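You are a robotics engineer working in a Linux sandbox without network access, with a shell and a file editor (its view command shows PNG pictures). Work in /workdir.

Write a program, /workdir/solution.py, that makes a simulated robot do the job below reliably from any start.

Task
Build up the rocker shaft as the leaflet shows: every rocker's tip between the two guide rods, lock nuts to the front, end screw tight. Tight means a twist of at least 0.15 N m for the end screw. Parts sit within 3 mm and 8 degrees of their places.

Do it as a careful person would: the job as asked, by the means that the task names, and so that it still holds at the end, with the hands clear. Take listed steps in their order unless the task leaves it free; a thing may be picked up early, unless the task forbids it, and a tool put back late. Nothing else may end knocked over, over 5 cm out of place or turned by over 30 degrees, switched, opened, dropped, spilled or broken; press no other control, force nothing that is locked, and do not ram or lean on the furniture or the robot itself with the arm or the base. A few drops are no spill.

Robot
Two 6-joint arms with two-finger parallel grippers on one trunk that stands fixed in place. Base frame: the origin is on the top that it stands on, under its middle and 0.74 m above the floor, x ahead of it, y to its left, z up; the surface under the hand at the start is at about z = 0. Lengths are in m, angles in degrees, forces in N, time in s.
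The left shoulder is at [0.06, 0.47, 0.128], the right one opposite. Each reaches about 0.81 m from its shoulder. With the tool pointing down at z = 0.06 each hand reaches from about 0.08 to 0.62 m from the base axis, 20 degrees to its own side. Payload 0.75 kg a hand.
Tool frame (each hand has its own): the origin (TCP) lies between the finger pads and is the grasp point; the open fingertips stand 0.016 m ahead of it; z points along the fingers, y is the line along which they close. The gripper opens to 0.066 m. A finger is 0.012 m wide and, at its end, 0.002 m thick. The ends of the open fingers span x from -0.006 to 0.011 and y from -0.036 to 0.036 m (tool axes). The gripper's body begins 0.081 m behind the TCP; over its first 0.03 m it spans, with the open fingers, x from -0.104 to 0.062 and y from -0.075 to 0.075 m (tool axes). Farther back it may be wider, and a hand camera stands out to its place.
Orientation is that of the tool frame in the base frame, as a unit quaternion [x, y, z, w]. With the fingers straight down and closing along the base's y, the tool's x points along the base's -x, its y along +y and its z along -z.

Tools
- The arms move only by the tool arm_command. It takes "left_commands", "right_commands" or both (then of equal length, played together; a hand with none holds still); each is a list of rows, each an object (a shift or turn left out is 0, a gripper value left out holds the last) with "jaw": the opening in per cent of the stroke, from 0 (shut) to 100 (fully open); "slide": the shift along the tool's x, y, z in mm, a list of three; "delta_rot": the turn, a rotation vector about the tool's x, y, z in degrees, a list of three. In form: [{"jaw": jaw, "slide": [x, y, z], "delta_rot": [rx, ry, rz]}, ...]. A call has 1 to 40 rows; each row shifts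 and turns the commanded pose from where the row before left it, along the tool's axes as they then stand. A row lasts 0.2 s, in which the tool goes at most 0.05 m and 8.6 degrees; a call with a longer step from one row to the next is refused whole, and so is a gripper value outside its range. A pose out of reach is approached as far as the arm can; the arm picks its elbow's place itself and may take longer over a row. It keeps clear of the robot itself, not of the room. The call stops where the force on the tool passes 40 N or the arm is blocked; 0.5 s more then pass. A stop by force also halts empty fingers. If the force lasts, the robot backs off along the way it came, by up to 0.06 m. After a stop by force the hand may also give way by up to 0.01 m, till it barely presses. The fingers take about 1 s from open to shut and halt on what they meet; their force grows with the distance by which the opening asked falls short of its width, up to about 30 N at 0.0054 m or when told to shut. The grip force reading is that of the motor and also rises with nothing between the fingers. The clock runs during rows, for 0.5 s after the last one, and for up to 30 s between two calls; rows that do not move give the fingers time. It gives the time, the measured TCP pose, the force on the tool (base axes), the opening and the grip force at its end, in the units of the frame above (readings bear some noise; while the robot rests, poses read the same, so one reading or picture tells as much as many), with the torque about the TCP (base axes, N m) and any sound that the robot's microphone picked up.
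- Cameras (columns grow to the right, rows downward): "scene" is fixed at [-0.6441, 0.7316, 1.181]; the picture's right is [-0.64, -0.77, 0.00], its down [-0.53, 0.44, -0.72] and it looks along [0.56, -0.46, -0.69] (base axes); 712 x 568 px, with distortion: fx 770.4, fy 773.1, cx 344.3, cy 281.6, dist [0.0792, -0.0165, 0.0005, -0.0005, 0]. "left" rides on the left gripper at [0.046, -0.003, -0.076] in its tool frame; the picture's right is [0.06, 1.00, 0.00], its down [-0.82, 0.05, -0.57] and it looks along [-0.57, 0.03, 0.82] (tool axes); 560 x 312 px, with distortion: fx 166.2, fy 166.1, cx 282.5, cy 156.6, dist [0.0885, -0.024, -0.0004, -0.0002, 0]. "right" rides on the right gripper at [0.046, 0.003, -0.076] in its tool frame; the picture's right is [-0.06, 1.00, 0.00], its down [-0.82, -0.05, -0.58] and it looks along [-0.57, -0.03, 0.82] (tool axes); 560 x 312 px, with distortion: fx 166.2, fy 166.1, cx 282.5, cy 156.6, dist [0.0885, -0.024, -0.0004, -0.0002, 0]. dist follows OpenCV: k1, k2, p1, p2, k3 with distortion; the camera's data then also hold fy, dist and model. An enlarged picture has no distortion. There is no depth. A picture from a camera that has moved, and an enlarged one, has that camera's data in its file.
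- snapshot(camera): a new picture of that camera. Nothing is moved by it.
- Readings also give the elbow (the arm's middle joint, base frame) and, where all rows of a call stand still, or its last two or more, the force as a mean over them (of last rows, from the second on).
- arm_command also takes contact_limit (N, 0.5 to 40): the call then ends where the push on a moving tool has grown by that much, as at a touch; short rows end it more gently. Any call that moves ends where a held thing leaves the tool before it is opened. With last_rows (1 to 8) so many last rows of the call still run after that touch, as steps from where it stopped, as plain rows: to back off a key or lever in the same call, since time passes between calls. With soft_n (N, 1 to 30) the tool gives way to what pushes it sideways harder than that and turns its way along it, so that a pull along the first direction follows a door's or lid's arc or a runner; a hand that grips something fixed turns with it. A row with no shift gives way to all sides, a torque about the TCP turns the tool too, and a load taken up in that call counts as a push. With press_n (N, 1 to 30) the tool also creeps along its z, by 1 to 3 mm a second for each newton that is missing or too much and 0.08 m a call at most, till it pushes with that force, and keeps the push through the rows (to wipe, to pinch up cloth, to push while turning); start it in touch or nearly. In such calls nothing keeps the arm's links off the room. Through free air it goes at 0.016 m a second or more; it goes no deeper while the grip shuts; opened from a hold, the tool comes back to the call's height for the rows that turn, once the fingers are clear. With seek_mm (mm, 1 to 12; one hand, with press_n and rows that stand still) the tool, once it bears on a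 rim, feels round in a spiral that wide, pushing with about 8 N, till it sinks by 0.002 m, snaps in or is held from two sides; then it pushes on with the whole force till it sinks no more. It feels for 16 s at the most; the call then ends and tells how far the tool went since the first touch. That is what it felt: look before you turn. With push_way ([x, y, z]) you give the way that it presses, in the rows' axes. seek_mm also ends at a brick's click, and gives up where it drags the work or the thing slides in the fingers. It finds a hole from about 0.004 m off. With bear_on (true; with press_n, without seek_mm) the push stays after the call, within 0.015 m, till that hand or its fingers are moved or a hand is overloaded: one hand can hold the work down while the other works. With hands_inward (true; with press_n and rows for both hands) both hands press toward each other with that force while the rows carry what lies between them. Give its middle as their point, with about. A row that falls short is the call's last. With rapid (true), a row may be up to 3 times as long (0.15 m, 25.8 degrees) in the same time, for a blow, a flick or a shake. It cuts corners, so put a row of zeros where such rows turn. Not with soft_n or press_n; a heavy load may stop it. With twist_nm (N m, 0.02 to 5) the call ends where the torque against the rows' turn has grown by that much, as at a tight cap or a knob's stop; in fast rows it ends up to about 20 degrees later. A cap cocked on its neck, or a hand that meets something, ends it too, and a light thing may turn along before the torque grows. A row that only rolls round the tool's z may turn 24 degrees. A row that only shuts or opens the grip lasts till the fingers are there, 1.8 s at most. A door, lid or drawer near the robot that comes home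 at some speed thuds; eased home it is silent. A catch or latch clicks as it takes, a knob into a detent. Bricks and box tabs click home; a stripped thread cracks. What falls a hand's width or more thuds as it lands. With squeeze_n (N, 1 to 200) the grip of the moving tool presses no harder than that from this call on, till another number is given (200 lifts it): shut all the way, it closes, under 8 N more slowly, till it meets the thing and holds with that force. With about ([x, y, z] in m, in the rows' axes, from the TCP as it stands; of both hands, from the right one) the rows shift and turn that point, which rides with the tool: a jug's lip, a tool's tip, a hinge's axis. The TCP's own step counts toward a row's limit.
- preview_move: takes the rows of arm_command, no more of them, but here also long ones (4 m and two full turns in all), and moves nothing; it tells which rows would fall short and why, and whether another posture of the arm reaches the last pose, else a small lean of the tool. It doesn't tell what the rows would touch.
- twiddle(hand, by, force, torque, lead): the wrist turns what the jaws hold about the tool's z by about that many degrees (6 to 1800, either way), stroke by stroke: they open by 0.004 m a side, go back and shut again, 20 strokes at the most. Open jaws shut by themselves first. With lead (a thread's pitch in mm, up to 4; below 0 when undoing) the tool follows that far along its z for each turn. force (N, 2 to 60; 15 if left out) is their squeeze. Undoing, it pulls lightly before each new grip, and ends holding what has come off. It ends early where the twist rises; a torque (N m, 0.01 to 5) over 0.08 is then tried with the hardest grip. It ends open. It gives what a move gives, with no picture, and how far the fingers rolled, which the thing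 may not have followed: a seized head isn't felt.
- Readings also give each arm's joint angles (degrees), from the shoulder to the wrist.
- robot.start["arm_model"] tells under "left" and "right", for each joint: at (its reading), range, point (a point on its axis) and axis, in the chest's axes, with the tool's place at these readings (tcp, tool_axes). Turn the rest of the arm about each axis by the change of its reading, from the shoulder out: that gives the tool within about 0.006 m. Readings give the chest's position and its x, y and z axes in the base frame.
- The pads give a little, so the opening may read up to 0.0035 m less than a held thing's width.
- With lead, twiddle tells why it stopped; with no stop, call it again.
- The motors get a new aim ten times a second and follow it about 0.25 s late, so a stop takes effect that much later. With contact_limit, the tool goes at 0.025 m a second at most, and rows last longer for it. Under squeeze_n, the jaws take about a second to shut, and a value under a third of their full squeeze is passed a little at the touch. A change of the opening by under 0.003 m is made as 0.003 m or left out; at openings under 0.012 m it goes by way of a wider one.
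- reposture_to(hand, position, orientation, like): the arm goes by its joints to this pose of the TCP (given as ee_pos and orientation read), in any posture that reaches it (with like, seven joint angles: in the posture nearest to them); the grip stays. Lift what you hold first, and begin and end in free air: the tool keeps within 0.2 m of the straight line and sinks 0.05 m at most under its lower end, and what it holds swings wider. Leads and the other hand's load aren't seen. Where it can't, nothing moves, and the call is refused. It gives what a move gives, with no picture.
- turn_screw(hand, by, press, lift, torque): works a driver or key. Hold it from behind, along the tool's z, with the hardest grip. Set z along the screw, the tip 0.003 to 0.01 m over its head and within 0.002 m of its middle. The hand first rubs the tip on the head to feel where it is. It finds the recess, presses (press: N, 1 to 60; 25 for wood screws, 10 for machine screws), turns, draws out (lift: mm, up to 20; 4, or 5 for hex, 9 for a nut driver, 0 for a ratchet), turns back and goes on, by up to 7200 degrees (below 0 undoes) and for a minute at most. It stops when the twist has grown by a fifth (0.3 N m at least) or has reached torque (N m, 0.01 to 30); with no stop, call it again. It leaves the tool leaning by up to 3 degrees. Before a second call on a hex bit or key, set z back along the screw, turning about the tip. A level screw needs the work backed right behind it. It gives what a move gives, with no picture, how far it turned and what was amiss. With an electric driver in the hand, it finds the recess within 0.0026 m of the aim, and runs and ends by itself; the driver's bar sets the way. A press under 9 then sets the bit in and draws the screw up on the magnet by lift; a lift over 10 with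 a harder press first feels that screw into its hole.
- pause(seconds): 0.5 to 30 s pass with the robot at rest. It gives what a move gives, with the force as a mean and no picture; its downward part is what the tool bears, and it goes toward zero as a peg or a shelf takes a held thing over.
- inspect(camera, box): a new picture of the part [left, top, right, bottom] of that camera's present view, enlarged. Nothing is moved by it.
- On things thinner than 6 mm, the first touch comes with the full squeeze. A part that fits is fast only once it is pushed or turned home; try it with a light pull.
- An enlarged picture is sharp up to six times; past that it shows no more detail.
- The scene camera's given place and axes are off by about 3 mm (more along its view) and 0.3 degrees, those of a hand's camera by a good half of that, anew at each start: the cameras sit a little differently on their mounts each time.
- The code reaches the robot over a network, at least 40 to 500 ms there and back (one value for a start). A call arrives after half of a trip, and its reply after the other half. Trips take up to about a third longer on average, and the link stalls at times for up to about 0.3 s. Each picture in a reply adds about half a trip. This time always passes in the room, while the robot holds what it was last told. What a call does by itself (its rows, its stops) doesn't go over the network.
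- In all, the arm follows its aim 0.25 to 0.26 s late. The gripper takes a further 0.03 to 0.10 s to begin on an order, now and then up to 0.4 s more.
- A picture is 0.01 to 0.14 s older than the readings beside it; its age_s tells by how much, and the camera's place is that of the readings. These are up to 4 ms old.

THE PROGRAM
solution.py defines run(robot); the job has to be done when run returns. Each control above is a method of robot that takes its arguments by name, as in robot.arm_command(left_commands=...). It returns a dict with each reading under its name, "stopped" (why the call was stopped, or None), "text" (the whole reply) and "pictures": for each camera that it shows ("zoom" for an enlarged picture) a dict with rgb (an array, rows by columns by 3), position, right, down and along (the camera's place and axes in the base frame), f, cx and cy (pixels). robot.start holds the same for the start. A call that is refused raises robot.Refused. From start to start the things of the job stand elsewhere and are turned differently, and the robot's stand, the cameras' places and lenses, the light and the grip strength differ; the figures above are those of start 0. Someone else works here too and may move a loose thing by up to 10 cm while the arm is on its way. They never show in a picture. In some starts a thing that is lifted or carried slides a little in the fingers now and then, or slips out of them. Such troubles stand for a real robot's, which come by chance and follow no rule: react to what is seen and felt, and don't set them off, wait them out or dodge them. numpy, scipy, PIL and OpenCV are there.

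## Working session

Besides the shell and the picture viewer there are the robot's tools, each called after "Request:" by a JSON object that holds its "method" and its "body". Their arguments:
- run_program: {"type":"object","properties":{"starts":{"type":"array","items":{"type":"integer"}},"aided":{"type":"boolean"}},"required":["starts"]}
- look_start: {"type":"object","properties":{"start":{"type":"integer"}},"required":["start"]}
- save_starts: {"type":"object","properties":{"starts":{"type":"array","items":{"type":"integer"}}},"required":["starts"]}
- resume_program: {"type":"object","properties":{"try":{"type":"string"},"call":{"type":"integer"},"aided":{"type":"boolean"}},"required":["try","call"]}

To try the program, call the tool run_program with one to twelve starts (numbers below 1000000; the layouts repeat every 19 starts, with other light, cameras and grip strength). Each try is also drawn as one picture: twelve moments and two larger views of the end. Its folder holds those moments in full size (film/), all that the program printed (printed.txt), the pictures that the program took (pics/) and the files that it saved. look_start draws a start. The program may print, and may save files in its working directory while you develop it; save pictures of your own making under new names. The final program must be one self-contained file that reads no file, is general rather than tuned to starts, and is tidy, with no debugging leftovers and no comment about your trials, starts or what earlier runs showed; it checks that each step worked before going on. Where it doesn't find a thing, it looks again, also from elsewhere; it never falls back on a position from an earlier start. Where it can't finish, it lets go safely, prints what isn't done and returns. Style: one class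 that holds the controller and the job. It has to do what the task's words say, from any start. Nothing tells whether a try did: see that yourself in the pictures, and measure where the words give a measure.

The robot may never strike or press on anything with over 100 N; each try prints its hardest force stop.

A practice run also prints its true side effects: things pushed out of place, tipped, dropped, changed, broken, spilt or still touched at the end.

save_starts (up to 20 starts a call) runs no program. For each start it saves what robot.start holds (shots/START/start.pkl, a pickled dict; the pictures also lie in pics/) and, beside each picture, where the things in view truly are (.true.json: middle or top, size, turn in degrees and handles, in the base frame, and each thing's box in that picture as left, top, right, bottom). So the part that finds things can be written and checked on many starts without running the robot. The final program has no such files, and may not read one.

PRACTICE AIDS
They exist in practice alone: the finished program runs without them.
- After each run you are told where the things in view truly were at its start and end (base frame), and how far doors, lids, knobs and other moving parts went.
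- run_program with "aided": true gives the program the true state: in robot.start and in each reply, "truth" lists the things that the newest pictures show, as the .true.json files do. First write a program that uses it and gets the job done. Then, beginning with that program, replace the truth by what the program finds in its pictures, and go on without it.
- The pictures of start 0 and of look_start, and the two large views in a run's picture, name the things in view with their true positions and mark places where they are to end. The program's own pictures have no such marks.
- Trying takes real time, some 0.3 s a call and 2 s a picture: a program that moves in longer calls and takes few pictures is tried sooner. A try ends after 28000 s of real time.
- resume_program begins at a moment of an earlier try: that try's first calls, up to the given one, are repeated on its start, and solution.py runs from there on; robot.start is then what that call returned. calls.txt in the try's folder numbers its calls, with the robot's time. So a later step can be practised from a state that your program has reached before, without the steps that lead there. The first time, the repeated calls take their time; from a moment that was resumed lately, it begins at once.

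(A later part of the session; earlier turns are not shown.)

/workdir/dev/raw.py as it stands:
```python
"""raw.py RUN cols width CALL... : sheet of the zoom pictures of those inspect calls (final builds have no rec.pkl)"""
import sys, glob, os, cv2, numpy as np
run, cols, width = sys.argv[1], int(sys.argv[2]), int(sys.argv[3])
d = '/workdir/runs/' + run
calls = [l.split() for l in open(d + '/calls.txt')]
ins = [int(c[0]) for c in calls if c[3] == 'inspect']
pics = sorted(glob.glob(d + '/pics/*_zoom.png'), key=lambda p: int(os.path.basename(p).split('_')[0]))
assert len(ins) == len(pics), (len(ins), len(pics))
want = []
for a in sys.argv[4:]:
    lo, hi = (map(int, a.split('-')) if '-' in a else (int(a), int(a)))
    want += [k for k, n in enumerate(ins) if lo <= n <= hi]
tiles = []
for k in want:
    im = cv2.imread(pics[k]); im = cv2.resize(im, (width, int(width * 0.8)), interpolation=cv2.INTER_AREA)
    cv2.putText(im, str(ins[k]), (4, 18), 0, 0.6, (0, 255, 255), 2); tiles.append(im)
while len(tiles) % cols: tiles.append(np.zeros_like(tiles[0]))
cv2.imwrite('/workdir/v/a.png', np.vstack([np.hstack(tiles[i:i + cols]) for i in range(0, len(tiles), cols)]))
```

Request:
{"method": "run_program", "body": {"starts": [334,335,336,337,338,339,340,341,342,343,344,345], "aided": false}}

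```text
start 334: the program ran to its end; ended at 1460 s after 922 calls; force stops 0; side effects: none; picture: runs/059_start334/film.png
truly, at the start (base frame, m): thrust collar middle [0.068, -0.074, 0.005], turned -68.0 degrees; exhaust rocker middle [-0.02, 0.187, 0.008], turned -99.0 degrees; shaft pedestal middle [0.098, -0.15, 0.01], turned -68.0 degrees; intake rocker middle [0.048, 0.121, 0.008], turned -108.0 degrees; spacer sleeve middle [-0.002, -0.115, 0.01], turned -56.0 degrees; intake rocker middle [0.138, 0.205, 0.008], turned -85.0 degrees; shaft pedestal middle [0.265, -0.07, 0.01], turned -94.0 degrees; exhaust rocker middle [0.063, 0.273, 0.008], turned -55.0 degrees; spacer sleeve middle [0.235, -0.154, 0.01], turned -58.0 degrees; exhaust rocker middle [0.205, 0.357, 0.008], turned -62.0 degrees; shaft pedestal middle [0.334, -0.02, 0.01], turned -56.0 degrees; intake rocker middle [0.304, 0.07, 0.008], turned -127.0 degrees; thrust collar middle [0.184, -0.061, 0.005], turned -90.0 degrees; shaft end cap middle [0.342, -0.106, 0.006], turned -73.0 degrees; end screw middle [0.22, -0.283, 0.031], turned -79.0 degrees; hex key middle [0.289, -0.27, 0.048], turned -79.0 degrees
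truly, at the end (base frame, m): thrust collar middle [0.15, 0.055, 0.247], turned -119.0 degrees; exhaust rocker middle [0.149, 0.049, 0.198], turned -90.0 degrees; shaft pedestal middle [0.157, 0.055, 0.144], turned -92.0 degrees; intake rocker middle [0.149, 0.049, 0.234], turned -90.0 degrees; spacer sleeve middle [0.15, 0.055, 0.18], turned -133.0 degrees; intake rocker middle [0.149, 0.049, 0.126], turned -87.0 degrees; shaft pedestal middle [0.157, 0.055, 0.216], turned -90.0 degrees; exhaust rocker middle [0.149, 0.049, 0.162], turned -86.0 degrees; spacer sleeve middle [0.15, 0.055, 0.108], turned 145.0 degrees; exhaust rocker middle [0.148, 0.049, 0.054], turned -95.0 degrees; shaft pedestal middle [0.157, 0.055, 0.072], turned -91.0 degrees; intake rocker middle [0.149, 0.049, 0.09], turned -86.0 degrees; thrust collar middle [0.15, 0.055, 0.041], turned -149.0 degrees; shaft end cap middle [0.15, 0.055, 0.259], turned -63.0 degrees; end screw middle [0.15, 0.055, 0.26], turned 118.0 degrees; hex key middle [0.288, -0.271, 0.048], turned 119.0 degrees
Trying again: the arm was stopped
The rocker shaft is built up and its end screw is tight.

start 335: the program ran to its end; ended at 1549 s after 930 calls; force stops 0; side effects: none; picture: runs/059_start335/film.png
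truly, at the start (base frame, m): thrust collar middle [0.101, -0.003, 0.005], turned -118.0 degrees; exhaust rocker middle [0.054, 0.291, 0.008], turned -59.0 degrees; shaft pedestal middle [0.048, -0.127, 0.01], turned -101.0 degrees; intake rocker middle [0.1, 0.135, 0.008], turned -97.0 degrees; spacer sleeve middle [0.27, -0.102, 0.01], turned -130.0 degrees; intake rocker middle [0.209, 0.204, 0.008], turned -74.0 degrees; shaft pedestal middle [0.2, -0.13, 0.01], turned -99.0 degrees; exhaust rocker middle [0.187, 0.334, 0.008], turned -97.0 degrees; spacer sleeve middle [0.345, -0.169, 0.01], turned -120.0 degrees; exhaust rocker middle [0.268, 0.323, 0.008], turned -94.0 degrees; shaft pedestal middle [0.379, -0.021, 0.01], turned -104.0 degrees; intake rocker middle [0.314, 0.127, 0.008], turned -110.0 degrees; thrust collar middle [0.318, 0.022, 0.005], turned -71.0 degrees; shaft end cap middle [0.324, -0.092, 0.006], turned -82.0 degrees; leaflet middle [0.44, 0.412, 0.133], turned -82.0 degrees; hex key middle [0.214, -0.316, 0.048], turned -64.0 degrees
truly, at the end (base frame, m): thrust collar middle [0.2, 0.055, 0.247], turned -154.0 degrees; exhaust rocker middle [0.199, 0.049, 0.198], turned -91.0 degrees; shaft pedestal middle [0.207, 0.055, 0.216], turned -92.0 degrees; intake rocker middle [0.198, 0.049, 0.126], turned -93.0 degrees; spacer sleeve middle [0.2, 0.055, 0.18], turned 82.0 degrees; intake rocker middle [0.199, 0.049, 0.09], turned -86.0 degrees; shaft pedestal middle [0.207, 0.055, 0.144], turned -92.0 degrees; exhaust rocker middle [0.199, 0.049, 0.162], turned -90.0 degrees; spacer sleeve middle [0.2, 0.055, 0.108], turned 88.0 degrees; exhaust rocker middle [0.198, 0.049, 0.054], turned -94.0 degrees; shaft pedestal middle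 [0.207, 0.055, 0.072], turned -93.0 degrees; intake rocker middle [0.199, 0.049, 0.234], turned -90.0 degrees; thrust collar middle [0.2, 0.055, 0.041], turned -117.0 degrees; shaft end cap middle [0.2, 0.055, 0.259], turned 173.0 degrees; end screw middle [0.2, 0.055, 0.26], turned 101.0 degrees; hex key middle [0.213, -0.313, 0.048], turned 117.0 degrees
Trying again: the arm was stopped
Trying again: the pedestal is no longer where it was
Trying again: the fingers did not catch the key
Trying again: the fingers did not catch the key
Trying again: the key is no longer where it was
Trying again: the key is no longer where it was
Trying again: the key did not go into its hole
The rocker shaft is built up and its end screw is tight.

start 336: the program ran to its end; ended at 1464 s after 912 calls; force stops 0; side effects: none; picture: runs/059_start336/film.png
truly, at the start (base frame, m): thrust collar middle [0.216, 0.138, 0.005], turned 108.0 degrees; exhaust rocker middle [0.255, -0.285, 0.008], turned 118.0 degrees; shaft pedestal middle [0.32, 0.167, 0.01], turned 56.0 degrees; intake rocker middle [0.296, -0.138, 0.008], turned 130.0 degrees; spacer sleeve middle [0.214, 0.253, 0.01], turned 96.0 degrees; intake rocker middle [0.2, -0.182, 0.008], turned 80.0 degrees; shaft pedestal middle [0.2, 0.196, 0.01], turned 73.0 degrees; exhaust rocker middle [0.14, -0.301, 0.008], turned 94.0 degrees; spacer sleeve middle [0.076, 0.183, 0.01], turned 97.0 degrees; exhaust rocker middle [0.05, -0.298, 0.008], turned 71.0 degrees; shaft pedestal middle [-0.086, 0.077, 0.01], turned 119.0 degrees; intake rocker middle [0.109, -0.185, 0.008], turned 77.0 degrees; thrust collar middle [0.033, 0.087, 0.005], turned 86.0 degrees; shaft end cap middle [0.091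, 0.248, 0.006], turned 125.0 degrees; end screw middle [0.241, 0.32, 0.031], turned 83.0 degrees; hex key middle [0.172, 0.329, 0.048], turned 83.0 degrees
truly, at the end (base frame, m): thrust collar middle [0.15, -0.005, 0.041], turned -120.0 degrees; exhaust rocker middle [0.151, 0.001, 0.054], turned 90.0 degrees; shaft pedestal middle [0.143, -0.005, 0.072], turned 89.0 degrees; intake rocker middle [0.151, 0.001, 0.09], turned 87.0 degrees; spacer sleeve middle [0.15, -0.005, 0.108], turned -134.0 degrees; intake rocker middle [0.151, 0.001, 0.126], turned 94.0 degrees; shaft pedestal middle [0.143, -0.005, 0.144], turned 88.0 degrees; exhaust rocker middle [0.152, 0.001, 0.162], turned 85.0 degrees; spacer sleeve middle [0.15, -0.005, 0.18], turned -179.0 degrees; exhaust rocker middle [0.151, 0.001, 0.198], turned 90.0 degrees; shaft pedestal middle [0.143, -0.005, 0.216], turned 90.0 degrees; intake rocker middle [0.151, 0.001, 0.234], turned 90.0 degrees; thrust collar middle [0.15, -0.005, 0.247], turned 138.0 degrees; shaft end cap middle [0.15, -0.005, 0.259], turned -87.0 degrees; end screw middle [0.15, -0.005, 0.26], turned 156.0 degrees; hex key middle [0.172, 0.329, 0.048], turned 82.0 degrees
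Trying again: the intake is not on its seat
Trying again: the exhaust is no longer where it was
The rocker shaft is built up and its end screw is tight.

start 337: the program ran to its end; ended at 1363 s after 822 calls; force stops 1, the hardest at 40 N; side effects: none; picture: runs/059_start337/film.png
truly, at the start (base frame, m): thrust collar middle [0.126, -0.041, 0.005], turned -74.0 degrees; exhaust rocker middle [0.063, 0.267, 0.008], turned -77.0 degrees; shaft pedestal middle [0.069, -0.111, 0.01], turned -93.0 degrees; intake rocker middle [0.071, 0.145, 0.008], turned -103.0 degrees; spacer sleeve middle [0.198, -0.132, 0.01], turned -68.0 degrees; intake rocker middle [0.308, 0.09, 0.008], turned -61.0 degrees; shaft pedestal middle [0.364, -0.054, 0.01], turned -67.0 degrees; exhaust rocker middle [0.183, 0.219, 0.008], turned -54.0 degrees; spacer sleeve middle [0.135, -0.149, 0.01], turned -116.0 degrees; exhaust rocker middle [0.236, 0.349, 0.008], turned -64.0 degrees; shaft pedestal middle [0.273, -0.149, 0.01], turned -60.0 degrees; intake rocker middle [0.273, 0.244, 0.008], turned -109.0 degrees; thrust collar middle [0.301, -0.052, 0.005], turned -68.0 degrees; shaft end cap middle [0.21, -0.194, 0.006], turned -118.0 degrees; end screw middle [0.09, -0.303, 0.031], turned -67.0 degrees; hex key middle [0.155, -0.276, 0.048], turned -67.0 degrees
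truly, at the end (base frame, m): thrust collar middle [0.2, 0.055, 0.247], turned -105.0 degrees; exhaust rocker middle [0.199, 0.049, 0.198], turned -90.0 degrees; shaft pedestal middle [0.207, 0.055, 0.216], turned -90.0 degrees; intake rocker middle [0.199, 0.049, 0.234], turned -90.0 degrees; spacer sleeve middle [0.2, 0.055, 0.108], turned 163.0 degrees; intake rocker middle [0.198, 0.05, 0.126], turned -95.0 degrees; shaft pedestal middle [0.207, 0.055, 0.072], turned -91.0 degrees; exhaust rocker middle [0.199, 0.049, 0.054], turned -88.0 degrees; spacer sleeve middle [0.2, 0.055, 0.18], turned 109.0 degrees; exhaust rocker middle [0.199, 0.049, 0.162], turned -87.0 degrees; shaft pedestal middle [0.207, 0.054, 0.144], turned -93.0 degrees; intake rocker middle [0.199, 0.049, 0.09], turned -86.0 degrees; thrust collar middle [0.2, 0.055, 0.041], turned -151.0 degrees; shaft end cap middle [0.2, 0.055, 0.259], turned 94.0 degrees; end screw middle [0.2, 0.055, 0.26], turned 165.0 degrees; hex key middle [0.154, -0.278, 0.048], turned 114.0 degrees
Trying again: the arm was stopped
The rocker shaft is built up and its end screw is tight.

start 338: the program ran to its end; ended at 1482 s after 994 calls; force stops 3, the hardest at 40 N; side effects: none; picture: runs/059_start338/film.png
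truly, at the start (base frame, m): thrust collar middle [0.062, -0.059, 0.005], turned -69.0 degrees; exhaust rocker middle [0.062, 0.221, 0.008], turned -118.0 degrees; shaft pedestal middle [0.084, -0.129, 0.01], turned -100.0 degrees; intake rocker middle [0.142, 0.2, 0.008], turned -87.0 degrees; spacer sleeve middle [0.093, -0.239, 0.01], turned -95.0 degrees; intake rocker middle [0.084, 0.07, 0.008], turned -77.0 degrees; shaft pedestal middle [0.343, -0.018, 0.01], turned -101.0 degrees; exhaust rocker middle [0.199, 0.305, 0.008], turned -54.0 degrees; spacer sleeve middle [0.343, -0.149, 0.01], turned -101.0 degrees; exhaust rocker middle [0.276, 0.296, 0.008], turned -84.0 degrees; shaft pedestal middle [0.408, -0.091, 0.01], turned -59.0 degrees; intake rocker middle [0.212, 0.187, 0.008], turned -80.0 degrees; thrust collar middle [0.294, 0.039, 0.005], turned -102.0 degrees; shaft end cap middle [0.395, -0.156, 0.006], turned -53.0 degrees; end screw middle [0.159, -0.31, 0.031], turned -85.0 degrees; leaflet middle [0.445, 0.409, 0.133], turned -95.0 degrees
truly, at the end (base frame, m): thrust collar middle [0.2, 0.055, 0.041], turned -180.0 degrees; exhaust rocker middle [0.198, 0.049, 0.162], turned -92.0 degrees; shaft pedestal middle [0.207, 0.055, 0.144], turned -93.0 degrees; intake rocker middle [0.199, 0.049, 0.126], turned -93.0 degrees; spacer sleeve middle [0.2, 0.055, 0.18], turned 134.0 degrees; intake rocker middle [0.199, 0.05, 0.234], turned -91.0 degrees; shaft pedestal middle [0.206, 0.054, 0.072], turned -94.0 degrees; exhaust rocker middle [0.199, 0.049, 0.198], turned -91.0 degrees; spacer sleeve middle [0.2, 0.055, 0.108], turned 107.0 degrees; exhaust rocker middle [0.198, 0.049, 0.054], turned -91.0 degrees; shaft pedestal middle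 [0.207, 0.055, 0.216], turned 89.0 degrees; intake rocker middle [0.199, 0.049, 0.09], turned -85.0 degrees; thrust collar middle [0.2, 0.055, 0.247], turned -12.0 degrees; shaft end cap middle [0.2, 0.055, 0.259], turned 124.0 degrees; end screw middle [0.2, 0.055, 0.26], turned 111.0 degrees; hex key middle [0.228, -0.303, 0.048], turned -85.0 degrees
Trying again: the arm was stopped
Trying again: the arm was stopped
Trying again: the arm was stopped
Trying again: the arm was stopped on its way
Trying again: the intake is no longer where it was
Trying again: the arm was stopped
The rocker shaft is built up and its end screw is tight.

start 339: the program ran to its end; ended at 1577 s after 778 calls; force stops 0; side effects: none; picture: runs/059_start339/film.png
truly, at the start (base frame, m): thrust collar middle [0.15, -0.005, 0.005], turned -119.0 degrees; exhaust rocker middle [0.074, 0.184, 0.008], turned -116.0 degrees; shaft pedestal middle [0.092, -0.095, 0.01], turned -84.0 degrees; intake rocker middle [0.087, 0.083, 0.008], turned -102.0 degrees; spacer sleeve middle [0.079, -0.257, 0.01], turned -69.0 degrees; intake rocker middle [0.208, 0.153, 0.008], turned -115.0 degrees; shaft pedestal middle [0.171, -0.184, 0.01], turned -94.0 degrees; exhaust rocker middle [0.195, 0.283, 0.008], turned -96.0 degrees; spacer sleeve middle [0.17, -0.238, 0.01], turned -98.0 degrees; exhaust rocker middle [0.253, 0.252, 0.008], turned -97.0 degrees; shaft pedestal middle [0.48, -0.109, 0.01], turned -58.0 degrees; intake rocker middle [0.375, 0.079, 0.008], turned -85.0 degrees; thrust collar middle [0.226, -0.126, 0.005], turned -108.0 degrees; shaft end cap middle [0.275, -0.21, 0.006], turned -52.0 degrees; end screw middle [0.29, -0.388, 0.031],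 turned -68.0 degrees; hex key middle [0.355, -0.361, 0.048], turned -68.0 degrees
truly, at the end (base frame, m): thrust collar middle [0.25, 0.005, 0.247], turned -117.0 degrees; exhaust rocker middle [0.249, -0.001, 0.198], turned -90.0 degrees; shaft pedestal middle [0.257, 0.005, 0.144], turned -91.0 degrees; intake rocker middle [0.249, -0.001, 0.234], turned -89.0 degrees; spacer sleeve middle [0.25, 0.005, 0.18], turned 166.0 degrees; intake rocker middle [0.249, -0.001, 0.09], turned -85.0 degrees; shaft pedestal middle [0.257, 0.005, 0.216], turned -90.0 degrees; exhaust rocker middle [0.249, -0.001, 0.162], turned -91.0 degrees; spacer sleeve middle [0.25, 0.005, 0.108], turned 119.0 degrees; exhaust rocker middle [0.249, -0.001, 0.054], turned -87.0 degrees; shaft pedestal middle [0.257, 0.005, 0.072], turned -91.0 degrees; intake rocker middle [0.248, -0.001, 0.126], turned -94.0 degrees; thrust collar middle [0.25, 0.005, 0.041], turned 180.0 degrees; shaft end cap middle [0.25, 0.005, 0.259], turned 166.0 degrees; end screw middle [0.25, 0.005, 0.26], turned 144.0 degrees; hex key middle [0.354, -0.362, 0.048], turned -67.0 degrees
Trying again: the arm was stopped
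Trying again: the arm was stopped
The rocker shaft is built up and its end screw is tight.

start 340: the program ran to its end; ended at 1282 s after 835 calls; force stops 0; side effects: none; picture: runs/059_start340/film.png
truly, at the start (base frame, m): thrust collar middle [0.162, -0.062, 0.005], turned -107.0 degrees; exhaust rocker middle [0.089, 0.305, 0.008], turned -60.0 degrees; shaft pedestal middle [0.095, -0.142, 0.01], turned -122.0 degrees; intake rocker middle [0.047, 0.182, 0.008], turned -92.0 degrees; spacer sleeve middle [0.131, -0.215, 0.01], turned -107.0 degrees; intake rocker middle [0.326, 0.09, 0.008], turned -91.0 degrees; shaft pedestal middle [0.318, -0.04, 0.01], turned -78.0 degrees; exhaust rocker middle [0.185, 0.303, 0.008], turned -109.0 degrees; spacer sleeve middle [0.236, -0.177, 0.01], turned -82.0 degrees; exhaust rocker middle [0.316, 0.323, 0.008], turned -91.0 degrees; shaft pedestal middle [0.334, -0.116, 0.01], turned -75.0 degrees; intake rocker middle [0.411, 0.076, 0.008], turned -129.0 degrees; thrust collar middle [0.239, -0.061, 0.005], turned -91.0 degrees; shaft end cap middle [0.184, -0.131, 0.006], turned -105.0 degrees; end screw middle [0.193, -0.317, 0.031], turned -76.0 degrees; hex key middle [0.261, -0.3, 0.048], turned -76.0 degrees
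truly, at the end (base frame, m): thrust collar middle [0.2, 0.055, 0.247], turned -165.0 degrees; exhaust rocker middle [0.199, 0.049, 0.198], turned -88.0 degrees; shaft pedestal middle [0.207, 0.055, 0.216], turned -90.0 degrees; intake rocker middle [0.199, 0.049, 0.234], turned -90.0 degrees; spacer sleeve middle [0.2, 0.055, 0.18], turned 106.0 degrees; intake rocker middle [0.199, 0.049, 0.126], turned -93.0 degrees; shaft pedestal middle [0.207, 0.055, 0.144], turned -90.0 degrees; exhaust rocker middle [0.199, 0.049, 0.162], turned -85.0 degrees; spacer sleeve middle [0.2, 0.055, 0.108], turned 121.0 degrees; exhaust rocker middle [0.198, 0.049, 0.054], turned -94.0 degrees; shaft pedestal middle [0.207, 0.055, 0.072], turned -94.0 degrees; intake rocker middle [0.199, 0.049, 0.09], turned -85.0 degrees; thrust collar middle [0.2, 0.055, 0.041], turned -179.0 degrees; shaft end cap middle [0.2, 0.055, 0.259], turned 115.0 degrees; end screw middle [0.2, 0.055, 0.26], turned 115.0 degrees; hex key middle [0.262, -0.304, 0.048], turned -75.0 degrees
Trying again: the pedestal did not go onto the shaft
The rocker shaft is built up and its end screw is tight.

start 341: the program ran to its end; ended at 1677 s after 1029 calls; force stops 0; side effects: none; picture: runs/059_start341/film.png
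truly, at the start (base frame, m): thrust collar middle [0.223, -0.099, 0.005], turned -67.0 degrees; exhaust rocker middle [0.025, 0.166, 0.008], turned -57.0 degrees; shaft pedestal middle [-0.013, -0.084, 0.01], turned -81.0 degrees; intake rocker middle [0.101, 0.134, 0.008], turned -89.0 degrees; spacer sleeve middle [0.016, -0.259, 0.01], turned -79.0 degrees; intake rocker middle [0.164, 0.146, 0.008], turned -91.0 degrees; shaft pedestal middle [0.099, -0.194, 0.01], turned -92.0 degrees; exhaust rocker middle [0.102, 0.285, 0.008], turned -93.0 degrees; spacer sleeve middle [0.297, -0.133, 0.01], turned -68.0 degrees; exhaust rocker middle [0.222, 0.293, 0.008], turned -66.0 degrees; shaft pedestal middle [0.168, -0.2, 0.01], turned -96.0 degrees; intake rocker middle [0.329, 0.025, 0.008], turned -130.0 degrees; thrust collar middle [0.247, -0.013, 0.005], turned -65.0 degrees; shaft end cap middle [0.336, -0.248, 0.006], turned -62.0 degrees; end screw middle [0.158, -0.325, 0.031], turned -115.0 degrees; hex key middle [0.221, -0.354, 0.048], turned -115.0 degrees
truly, at the end (base frame, m): thrust collar middle [0.15, 0.005, 0.041], turned -179.0 degrees; exhaust rocker middle [0.148, -0.001, 0.198], turned -92.0 degrees; shaft pedestal middle [0.157, 0.005, 0.216], turned -89.0 degrees; intake rocker middle [0.149, -0.001, 0.126], turned -89.0 degrees; spacer sleeve middle [0.15, 0.005, 0.18], turned 179.0 degrees; intake rocker middle [0.149, -0.001, 0.09], turned -89.0 degrees; shaft pedestal middle [0.157, 0.005, 0.072], turned -93.0 degrees; exhaust rocker middle [0.148, -0.001, 0.162], turned -94.0 degrees; spacer sleeve middle [0.15, 0.005, 0.108], turned 147.0 degrees; exhaust rocker middle [0.149, -0.001, 0.054], turned -92.0 degrees; shaft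 pedestal middle [0.157, 0.005, 0.144], turned -92.0 degrees; intake rocker middle [0.149, -0.001, 0.234], turned -90.0 degrees; thrust collar middle [0.15, 0.005, 0.247], turned -140.0 degrees; shaft end cap middle [0.15, 0.005, 0.259], turned -8.0 degrees; end screw middle [0.15, 0.005, 0.26], turned 139.0 degrees; hex key middle [0.22, -0.354, 0.048], turned -116.0 degrees
Trying again: the collar is no longer where it was
Trying again: the arm was stopped on its way
Trying again: the arm was stopped on its way
Trying again: no grip reaches both places
The rocker shaft is built up and its end screw is tight.

start 342: the program ran to its end; ended at 1882 s after 1451 calls; force stops 0; side effects: rs exhaust2 on the floor; picture: runs/059_start342/film.png
truly, at the start (base frame, m): thrust collar middle [0.092, -0.115, 0.005], turned -106.0 degrees; exhaust rocker middle [0.027, 0.161, 0.008], turned -78.0 degrees; shaft pedestal middle [-0.003, -0.153, 0.01], turned -91.0 degrees; intake rocker middle [0.095, 0.197, 0.008], turned -89.0 degrees; spacer sleeve middle [0.152, -0.199, 0.01], turned -124.0 degrees; intake rocker middle [0.164, 0.143, 0.008], turned -89.0 degrees; shaft pedestal middle [0.06, -0.195, 0.01], turned -99.0 degrees; exhaust rocker middle [0.149, 0.26, 0.008], turned -91.0 degrees; spacer sleeve middle [0.098, -0.273, 0.01], turned -121.0 degrees; exhaust rocker middle [0.205, 0.29, 0.008], turned -98.0 degrees; shaft pedestal middle [0.255, -0.082, 0.01], turned -72.0 degrees; intake rocker middle [0.28, 0.03, 0.008], turned -67.0 degrees; thrust collar middle [0.177, -0.123, 0.005], turned -93.0 degrees; shaft end cap middle [0.275, -0.158, 0.006], turned -105.0 degrees; end screw middle [0.26, -0.342, 0.031], turned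 -78.0 degrees; hex key middle [0.329, -0.328, 0.048], turned -78.0 degrees
truly, at the end (base frame, m): thrust collar middle [0.092, -0.115, 0.005], turned -106.0 degrees; exhaust rocker middle [0.149, -0.001, 0.162], turned -89.0 degrees; shaft pedestal middle [-0.003, -0.153, 0.01], turned -91.0 degrees; intake rocker middle [0.248, 0.168, 0.008], turned -90.0 degrees; spacer sleeve middle [0.15, 0.005, 0.108], turned 88.0 degrees; intake rocker middle [0.149, -0.001, 0.126], turned -88.0 degrees; shaft pedestal middle [0.157, 0.005, 0.144], turned -92.0 degrees; exhaust rocker middle [0.148, -0.001, 0.054], turned -93.0 degrees; spacer sleeve middle [0.15, 0.005, 0.18], turned 120.0 degrees; exhaust rocker middle [0.215, -0.084, -0.732], turned -38.0 degrees; shaft pedestal middle [0.157, 0.005, 0.072], turned -92.0 degrees; intake rocker middle [0.149, -0.001, 0.09], turned -91.0 degrees; thrust collar middle [0.15, 0.005, 0.041], turned 180.0 degrees; shaft end cap middle [0.275, -0.158, 0.006], turned -105.0 degrees; end screw middle [0.26, -0.342, 0.031], turned -78.0 degrees; hex key middle [0.329, -0.328, 0.048], turned -78.0 degrees
Trying again: the arm was stopped on its way
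Trying again: the arm was stopped
Trying again: the arm was stopped
Trying again: the exhaust was not found
Trying again: the exhaust was not found
Trying again: the exhaust was not found
Trying again: the exhaust was not found
Trying again: the exhaust was not found
Trying again: the exhaust was not found
Trying again: the exhaust was not found
Trying again: the exhaust was not found
Trying again: the exhaust was not found
Stopped: the exhaust was not found. Not done: part 10 (exhaust), the check of part 10, part 11 (pedestal), the check of part 11, part 12 (intake), the check of part 12, part 13 (collar), the check of part 13, part 14 (cap), the check of part 14, the end screw, running the screw down, setting the key, tightening, putting the key back.

start 343: the program ran to its end; ended at 1406 s after 899 calls; force stops 0; side effects: none; picture: runs/059_start343/film.png
truly, at the start (base frame, m): thrust collar middle [0.105, 0.004, 0.005], turned -87.0 degrees; exhaust rocker middle [0.01, 0.254, 0.008], turned -65.0 degrees; shaft pedestal middle [0.087, -0.11, 0.01], turned -109.0 degrees; intake rocker middle [0.083, 0.174, 0.008], turned -84.0 degrees; spacer sleeve middle [0.11, -0.242, 0.01], turned -79.0 degrees; intake rocker middle [0.328, 0.086, 0.008], turned -100.0 degrees; shaft pedestal middle [0.294, -0.04, 0.01], turned -126.0 degrees; exhaust rocker middle [0.201, 0.325, 0.008], turned -76.0 degrees; spacer sleeve middle [0.314, -0.121, 0.01], turned -103.0 degrees; exhaust rocker middle [0.203, 0.199, 0.008], turned -74.0 degrees; shaft pedestal middle [0.412, -0.058, 0.01], turned -95.0 degrees; intake rocker middle [0.286, 0.227, 0.008], turned -57.0 degrees; thrust collar middle [0.185, -0.079, 0.005], turned -107.0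 degrees; shaft end cap middle [0.184, -0.155, 0.006], turned -71.0 degrees; end screw middle [0.272, -0.281, 0.031], turned -112.0 degrees; hex key middle [0.337, -0.307, 0.048], turned -112.0 degrees
truly, at the end (base frame, m): thrust collar middle [0.2, 0.055, 0.247], turned -106.0 degrees; exhaust rocker middle [0.199, 0.049, 0.198], turned -89.0 degrees; shaft pedestal middle [0.207, 0.055, 0.216], turned -91.0 degrees; intake rocker middle [0.199, 0.049, 0.234], turned -90.0 degrees; spacer sleeve middle [0.2, 0.055, 0.18], turned 151.0 degrees; intake rocker middle [0.199, 0.049, 0.09], turned -87.0 degrees; shaft pedestal middle [0.207, 0.055, 0.144], turned -92.0 degrees; exhaust rocker middle [0.198, 0.049, 0.162], turned -94.0 degrees; spacer sleeve middle [0.2, 0.055, 0.108], turned 119.0 degrees; exhaust rocker middle [0.198, 0.049, 0.054], turned -94.0 degrees; shaft pedestal middle [0.207, 0.055, 0.072], turned -92.0 degrees; intake rocker middle [0.199, 0.049, 0.126], turned -86.0 degrees; thrust collar middle [0.2, 0.055, 0.041], turned 152.0 degrees; shaft end cap middle [0.2, 0.055, 0.259], turned 135.0 degrees; end screw middle [0.2, 0.055, 0.26], turned 94.0 degrees; hex key middle [0.339, -0.304, 0.048], turned -110.0 degrees
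Trying again: the exhaust is no longer where it was
Trying again: the exhaust did not go onto the shaft
Trying again: the collar did not go onto the shaft
The rocker shaft is built up and its end screw is tight.

start 344: the program ran to its end; ended at 1235 s after 859 calls; force stops 0; side effects: none; picture: runs/059_start344/film.png
truly, at the start (base frame, m): thrust collar middle [0.133, -0.034, 0.005], turned -85.0 degrees; exhaust rocker middle [0.09, 0.133, 0.008], turned -112.0 degrees; shaft pedestal middle [0.175, -0.196, 0.01], turned -98.0 degrees; intake rocker middle [0.194, 0.178, 0.008], turned -69.0 degrees; spacer sleeve middle [0.203, -0.257, 0.01], turned -76.0 degrees; intake rocker middle [0.264, 0.137, 0.008], turned -95.0 degrees; shaft pedestal middle [0.359, -0.108, 0.01], turned -70.0 degrees; exhaust rocker middle [0.153, 0.283, 0.008], turned -53.0 degrees; spacer sleeve middle [0.253, -0.205, 0.01], turned -121.0 degrees; exhaust rocker middle [0.313, 0.286, 0.008], turned -105.0 degrees; shaft pedestal middle [0.357, -0.183, 0.01], turned -128.0 degrees; intake rocker middle [0.439, 0.091, 0.008], turned -98.0 degrees; thrust collar middle [0.265, -0.138, 0.005], turned -69.0 degrees; shaft end cap middle [0.34, -0.279, 0.006], turned -88.0 degrees; end screw middle [0.207, -0.34, 0.031], turned -124.0 degrees; hex key middle [0.265, -0.379, 0.048], turned -124.0 degrees
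truly, at the end (base frame, m): thrust collar middle [0.25, 0.005, 0.247], turned -107.0 degrees; exhaust rocker middle [0.249, -0.001, 0.054], turned -90.0 degrees; shaft pedestal middle [0.257, 0.005, 0.216], turned -89.0 degrees; intake rocker middle [0.249, 0.0, 0.126], turned -94.0 degrees; spacer sleeve middle [0.25, 0.005, 0.18], turned 136.0 degrees; intake rocker middle [0.249, -0.001, 0.09], turned -85.0 degrees; shaft pedestal middle [0.257, 0.005, 0.072], turned -90.0 degrees; exhaust rocker middle [0.249, -0.001, 0.198], turned -89.0 degrees; spacer sleeve middle [0.25, 0.005, 0.108], turned 90.0 degrees; exhaust rocker middle [0.249, -0.001, 0.162], turned -88.0 degrees; shaft pedestal middle [0.257, 0.005, 0.144], turned -91.0 degrees; intake rocker middle [0.249, -0.001, 0.234], turned -90.0 degrees; thrust collar middle [0.25, 0.005, 0.041], turned -151.0 degrees; shaft end cap middle [0.25, 0.005, 0.259], turned 150.0 degrees; end screw middle [0.25, 0.005, 0.26], turned 96.0 degrees; hex key middle [0.265, -0.381, 0.048], turned -124.0 degrees
Trying again: the intake did not go onto the shaft
Trying again: the key needs another grip
The rocker shaft is built up and its end screw is tight.

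start 345: the program ran to its end; ended at 1460 s after 849 calls; force stops 0; side effects: none; picture: runs/059_start345/film.png
truly, at the start (base frame, m): thrust collar middle [0.213, -0.132, 0.005], turned -77.0 degrees; exhaust rocker middle [0.091, 0.326, 0.008], turned -54.0 degrees; shaft pedestal middle [0.08, -0.073, 0.01], turned -89.0 degrees; intake rocker middle [0.053, 0.108, 0.008], turned -84.0 degrees; spacer sleeve middle [0.014, -0.163, 0.01], turned -68.0 degrees; intake rocker middle [0.332, 0.072, 0.008], turned -76.0 degrees; shaft pedestal middle [0.326, -0.069, 0.01], turned -62.0 degrees; exhaust rocker middle [0.196, 0.32, 0.008], turned -75.0 degrees; spacer sleeve middle [0.315, -0.163, 0.01], turned -90.0 degrees; exhaust rocker middle [0.356, 0.264, 0.008], turned -112.0 degrees; shaft pedestal middle [0.392, -0.12, 0.01], turned -93.0 degrees; intake rocker middle [0.177, 0.208, 0.008], turned -72.0 degrees; thrust collar middle [0.209, -0.066, 0.005], turned -57.0 degrees; shaft end cap middle [0.164, -0.262, 0.006], turned -107.0 degrees; end screw middle [0.246, -0.285, 0.031], turned -79.0 degrees; hex key middle [0.314, -0.271, 0.048], turned -79.0 degrees
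truly, at the end (base frame, m): thrust collar middle [0.2, 0.055, 0.041], turned -180.0 degrees; exhaust rocker middle [0.199, 0.049, 0.198], turned -91.0 degrees; shaft pedestal middle [0.207, 0.055, 0.216], turned -90.0 degrees; intake rocker middle [0.199, 0.049, 0.234], turned -91.0 degrees; spacer sleeve middle [0.2, 0.055, 0.18], turned -167.0 degrees; intake rocker middle [0.199, 0.049, 0.09], turned -86.0 degrees; shaft pedestal middle [0.207, 0.055, 0.072], turned -93.0 degrees; exhaust rocker middle [0.199, 0.049, 0.162], turned -85.0 degrees; spacer sleeve middle [0.2, 0.055, 0.108], turned 122.0 degrees; exhaust rocker middle [0.199, 0.049, 0.054], turned -86.0 degrees; shaft pedestal middle [0.207, 0.055, 0.144], turned -93.0 degrees; intake rocker middle [0.199, 0.049, 0.126], turned -91.0 degrees; thrust collar middle [0.2, 0.055, 0.247], turned -143.0 degrees; shaft end cap middle [0.2, 0.054, 0.259], turned 89.0 degrees; end screw middle [0.2, 0.055, 0.26], turned 107.0 degrees; hex key middle [0.313, -0.273, 0.048], turned -52.0 degrees
Trying again: the collar is no longer where it was
Trying again: the arm was stopped
The rocker shaft is built up and its end screw is tight.
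```

```bash
cd /workdir; for s in 342 338 337; do echo == $s; awk '/reposture/{printf "%s@%s ", $1, $2}' runs/059_start$s/calls.txt | cut -c1-900; echo; done
```

```text
== 342
1@4.9 3@10.2 13@57.8 19@74.2 32@91.2 99@191.1 119@217.2 215@369.5 261@434.9 310@506.2 338@553.1 373@607.3 417@670.5 438@707.2 463@744.8 562@886.7 607@957.2 621@972.5 

== 338
1@4.7 7@22.0 13@39.6 26@57.5 86@140.6 118@176.0 148@208.7 200@277.9 238@331.1 265@366.1 322@443.2 361@506.9 406@567.9 425@600.3 455@642.7 489@697.9 531@766.7 583@842.4 644@942.4 697@1016.3 727@1060.1 776@1141.5 855@1269.0 884@1318.2 959@1430.5 992@1477.4 

== 337
1@5.0 11@54.8 17@72.3 30@88.4 105@215.8 126@256.1 157@296.7 193@352.9 231@415.1 267@471.0 301@524.8 355@613.2 399@684.1 440@751.9 487@819.4 511@854.8 588@969.6 629@1037.9 670@1107.7 698@1156.4 707@1182.3 789@1306.3 820@1357.1 
```

View /workdir/runs/059_start342/film.png

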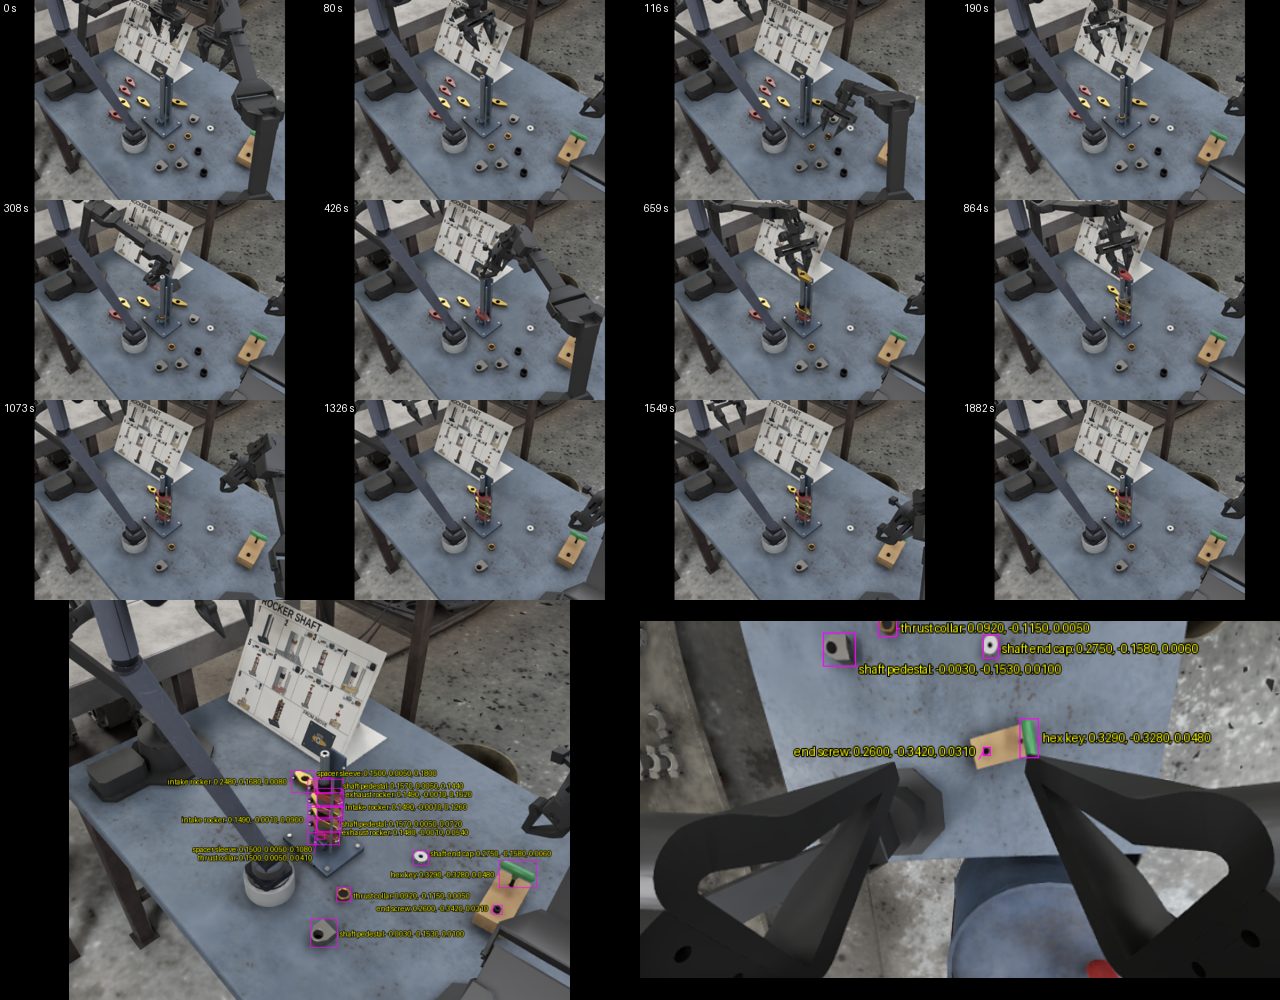

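```bash
cd /workdir; sed -n 118,200p runs/059_start342/calls.txt | awk '{printf "%s@%s:%s ", $1, $2, substr($4,1,3)}'; python3 dev/raw.py 059_start342 6 240 119-196
```

```text
118@216.3:arm 119@217.2:rep 120@220.5:arm 121@220.6:ins 122@221.3:ins 123@223.6:ins 124@224.2:ins 125@225.1:ins 126@227.8:arm 127@227.9:ins 128@228.9:ins 129@229.5:ins 130@231.6:arm 131@239.3:arm 132@239.4:ins 133@240.2:ins 134@241.8:arm 135@241.9:ins 136@243.6:arm 137@244.6:arm 138@245.8:arm 139@248.1:arm 140@248.2:ins 141@253.7:arm 142@253.8:ins 143@256.0:arm 144@257.4:arm 145@259.3:arm 146@261.5:arm 147@263.2:arm 148@271.9:arm 149@273.6:arm 150@273.7:ins 151@274.2:ins 152@275.2:ins 153@275.8:ins 154@278.6:arm 155@278.7:ins 156@279.7:ins 157@280.3:ins 158@282.5:arm 159@291.4:arm 160@294.6:arm 161@294.7:ins 162@295.1:ins 163@296.7:arm 164@296.8:ins 165@298.4:arm 166@299.7:arm 167@301.9:arm 168@302.0:ins 169@307.6:arm 170@307.7:ins 171@309.9:arm 172@311.3:arm 173@313.2:arm 174@315.4:arm 175@315.5:ins 176@324.6:arm 177@324.8:ins 178@325.1:ins 179@326.7:arm 180@326.8:ins 181@328.4:arm 182@329.5:arm 183@330.5:arm 184@331.5:arm 185@332.6:arm 186@333.6:arm 187@334.8:arm 188@337.0:arm 189@337.1:ins 190@342.7:arm 191@342.8:ins 192@344.3:arm 193@344.4:ins 194@345.7:arm 195@346.9:arm 196@348.0:arm 197@348.1:ins 198@349.4:arm 199@350.4:arm 200@351.4:arm 
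```

View /workdir/v/a.png

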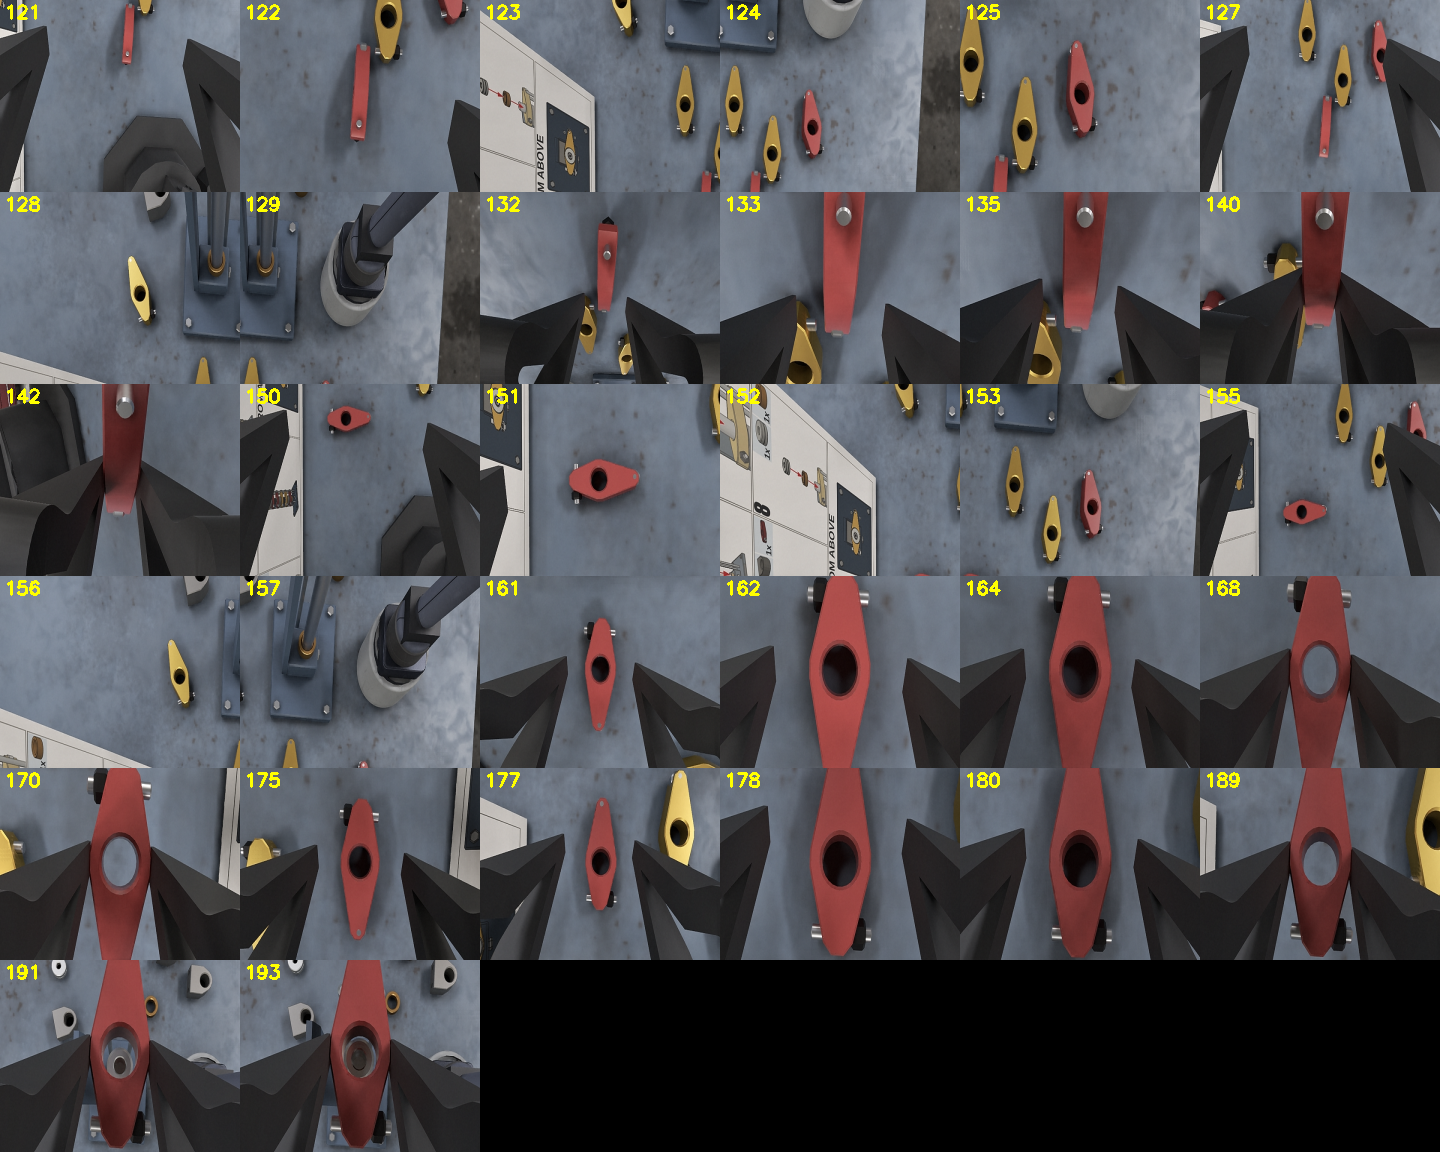

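```bash
cd /workdir; sed -n 92,120p runs/059_start342/calls.txt | awk '{printf "%s@%s:%s ", $1, $2, substr($4,1,3)}'; python3 dev/raw.py 059_start342 4 340 92-121; ls runs/059_start342/film
```

```text
92@179.3:arm 93@180.6:arm 94@182.8:arm 95@182.9:ins 96@187.6:arm 97@188.4:arm 98@190.2:arm 99@191.1:rep 100@192.5:arm 101@192.6:ins 102@193.7:ins 103@194.5:ins 104@197.3:arm 105@197.4:ins 106@198.0:ins 107@198.8:ins 108@200.6:arm 109@205.8:arm 110@205.9:ins 111@206.3:ins 112@207.9:arm 113@208.0:ins 114@209.6:arm 115@210.8:arm 116@213.7:arm 117@214.5:arm 118@216.3:arm 119@217.2:rep 120@220.5:arm 00_0s.png
01_80s.png
02_116s.png
03_190s.png
04_308s.png
05_426s.png
06_659s.png
07_864s.png
08_1073s.png
09_1326s.png
10_1549s.png
11_1882s.png
```

View /workdir/v/a.png

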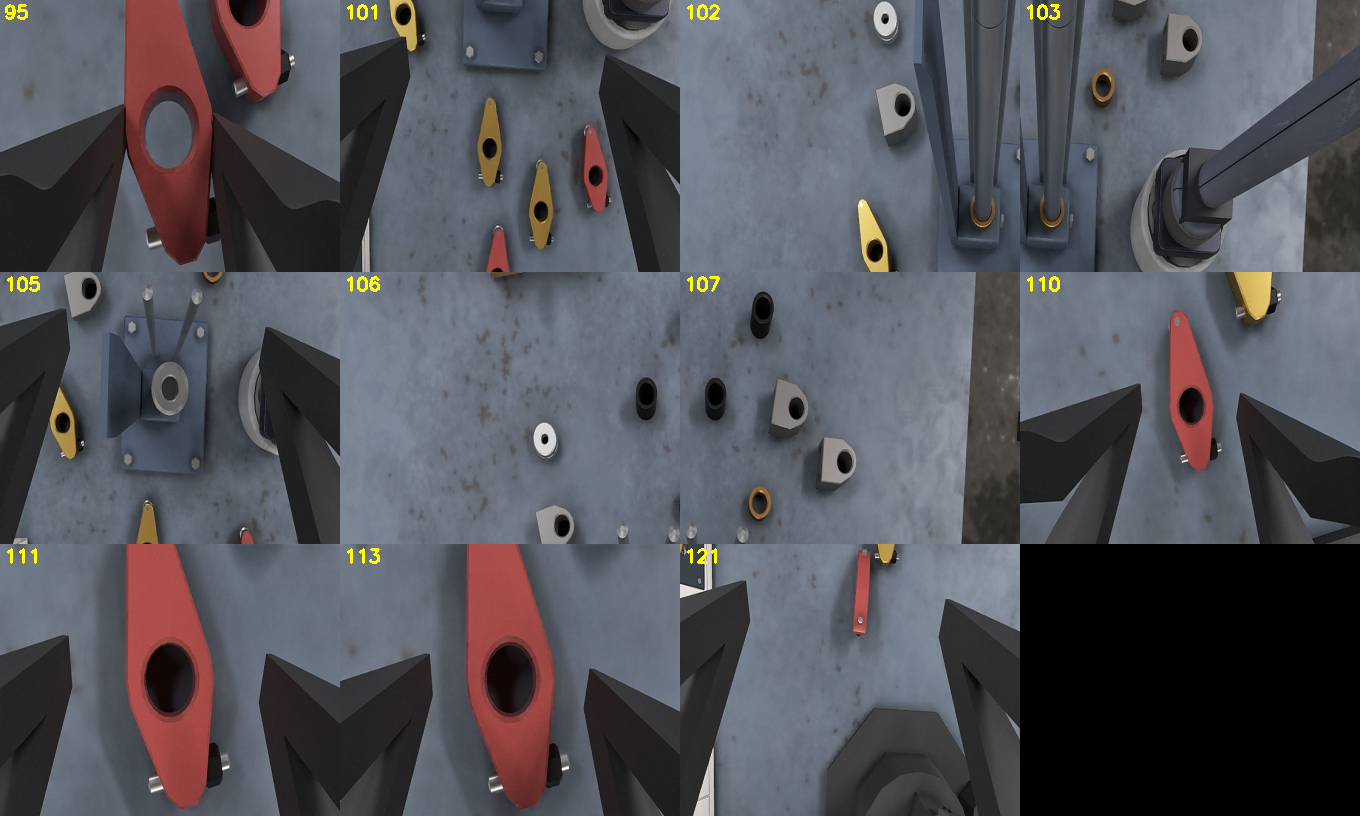

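```bash
cd /workdir; sed -n '/def key_in_block/,$p' dev/src/f_screw.py | sed -n 1,150p
```

```text
    def key_in_block(self):
        """The key; if it has fallen, it is first stood in the block again."""
        if self.needed('key').lies:
            self.put_key_back()
        return self.needed('key')
```

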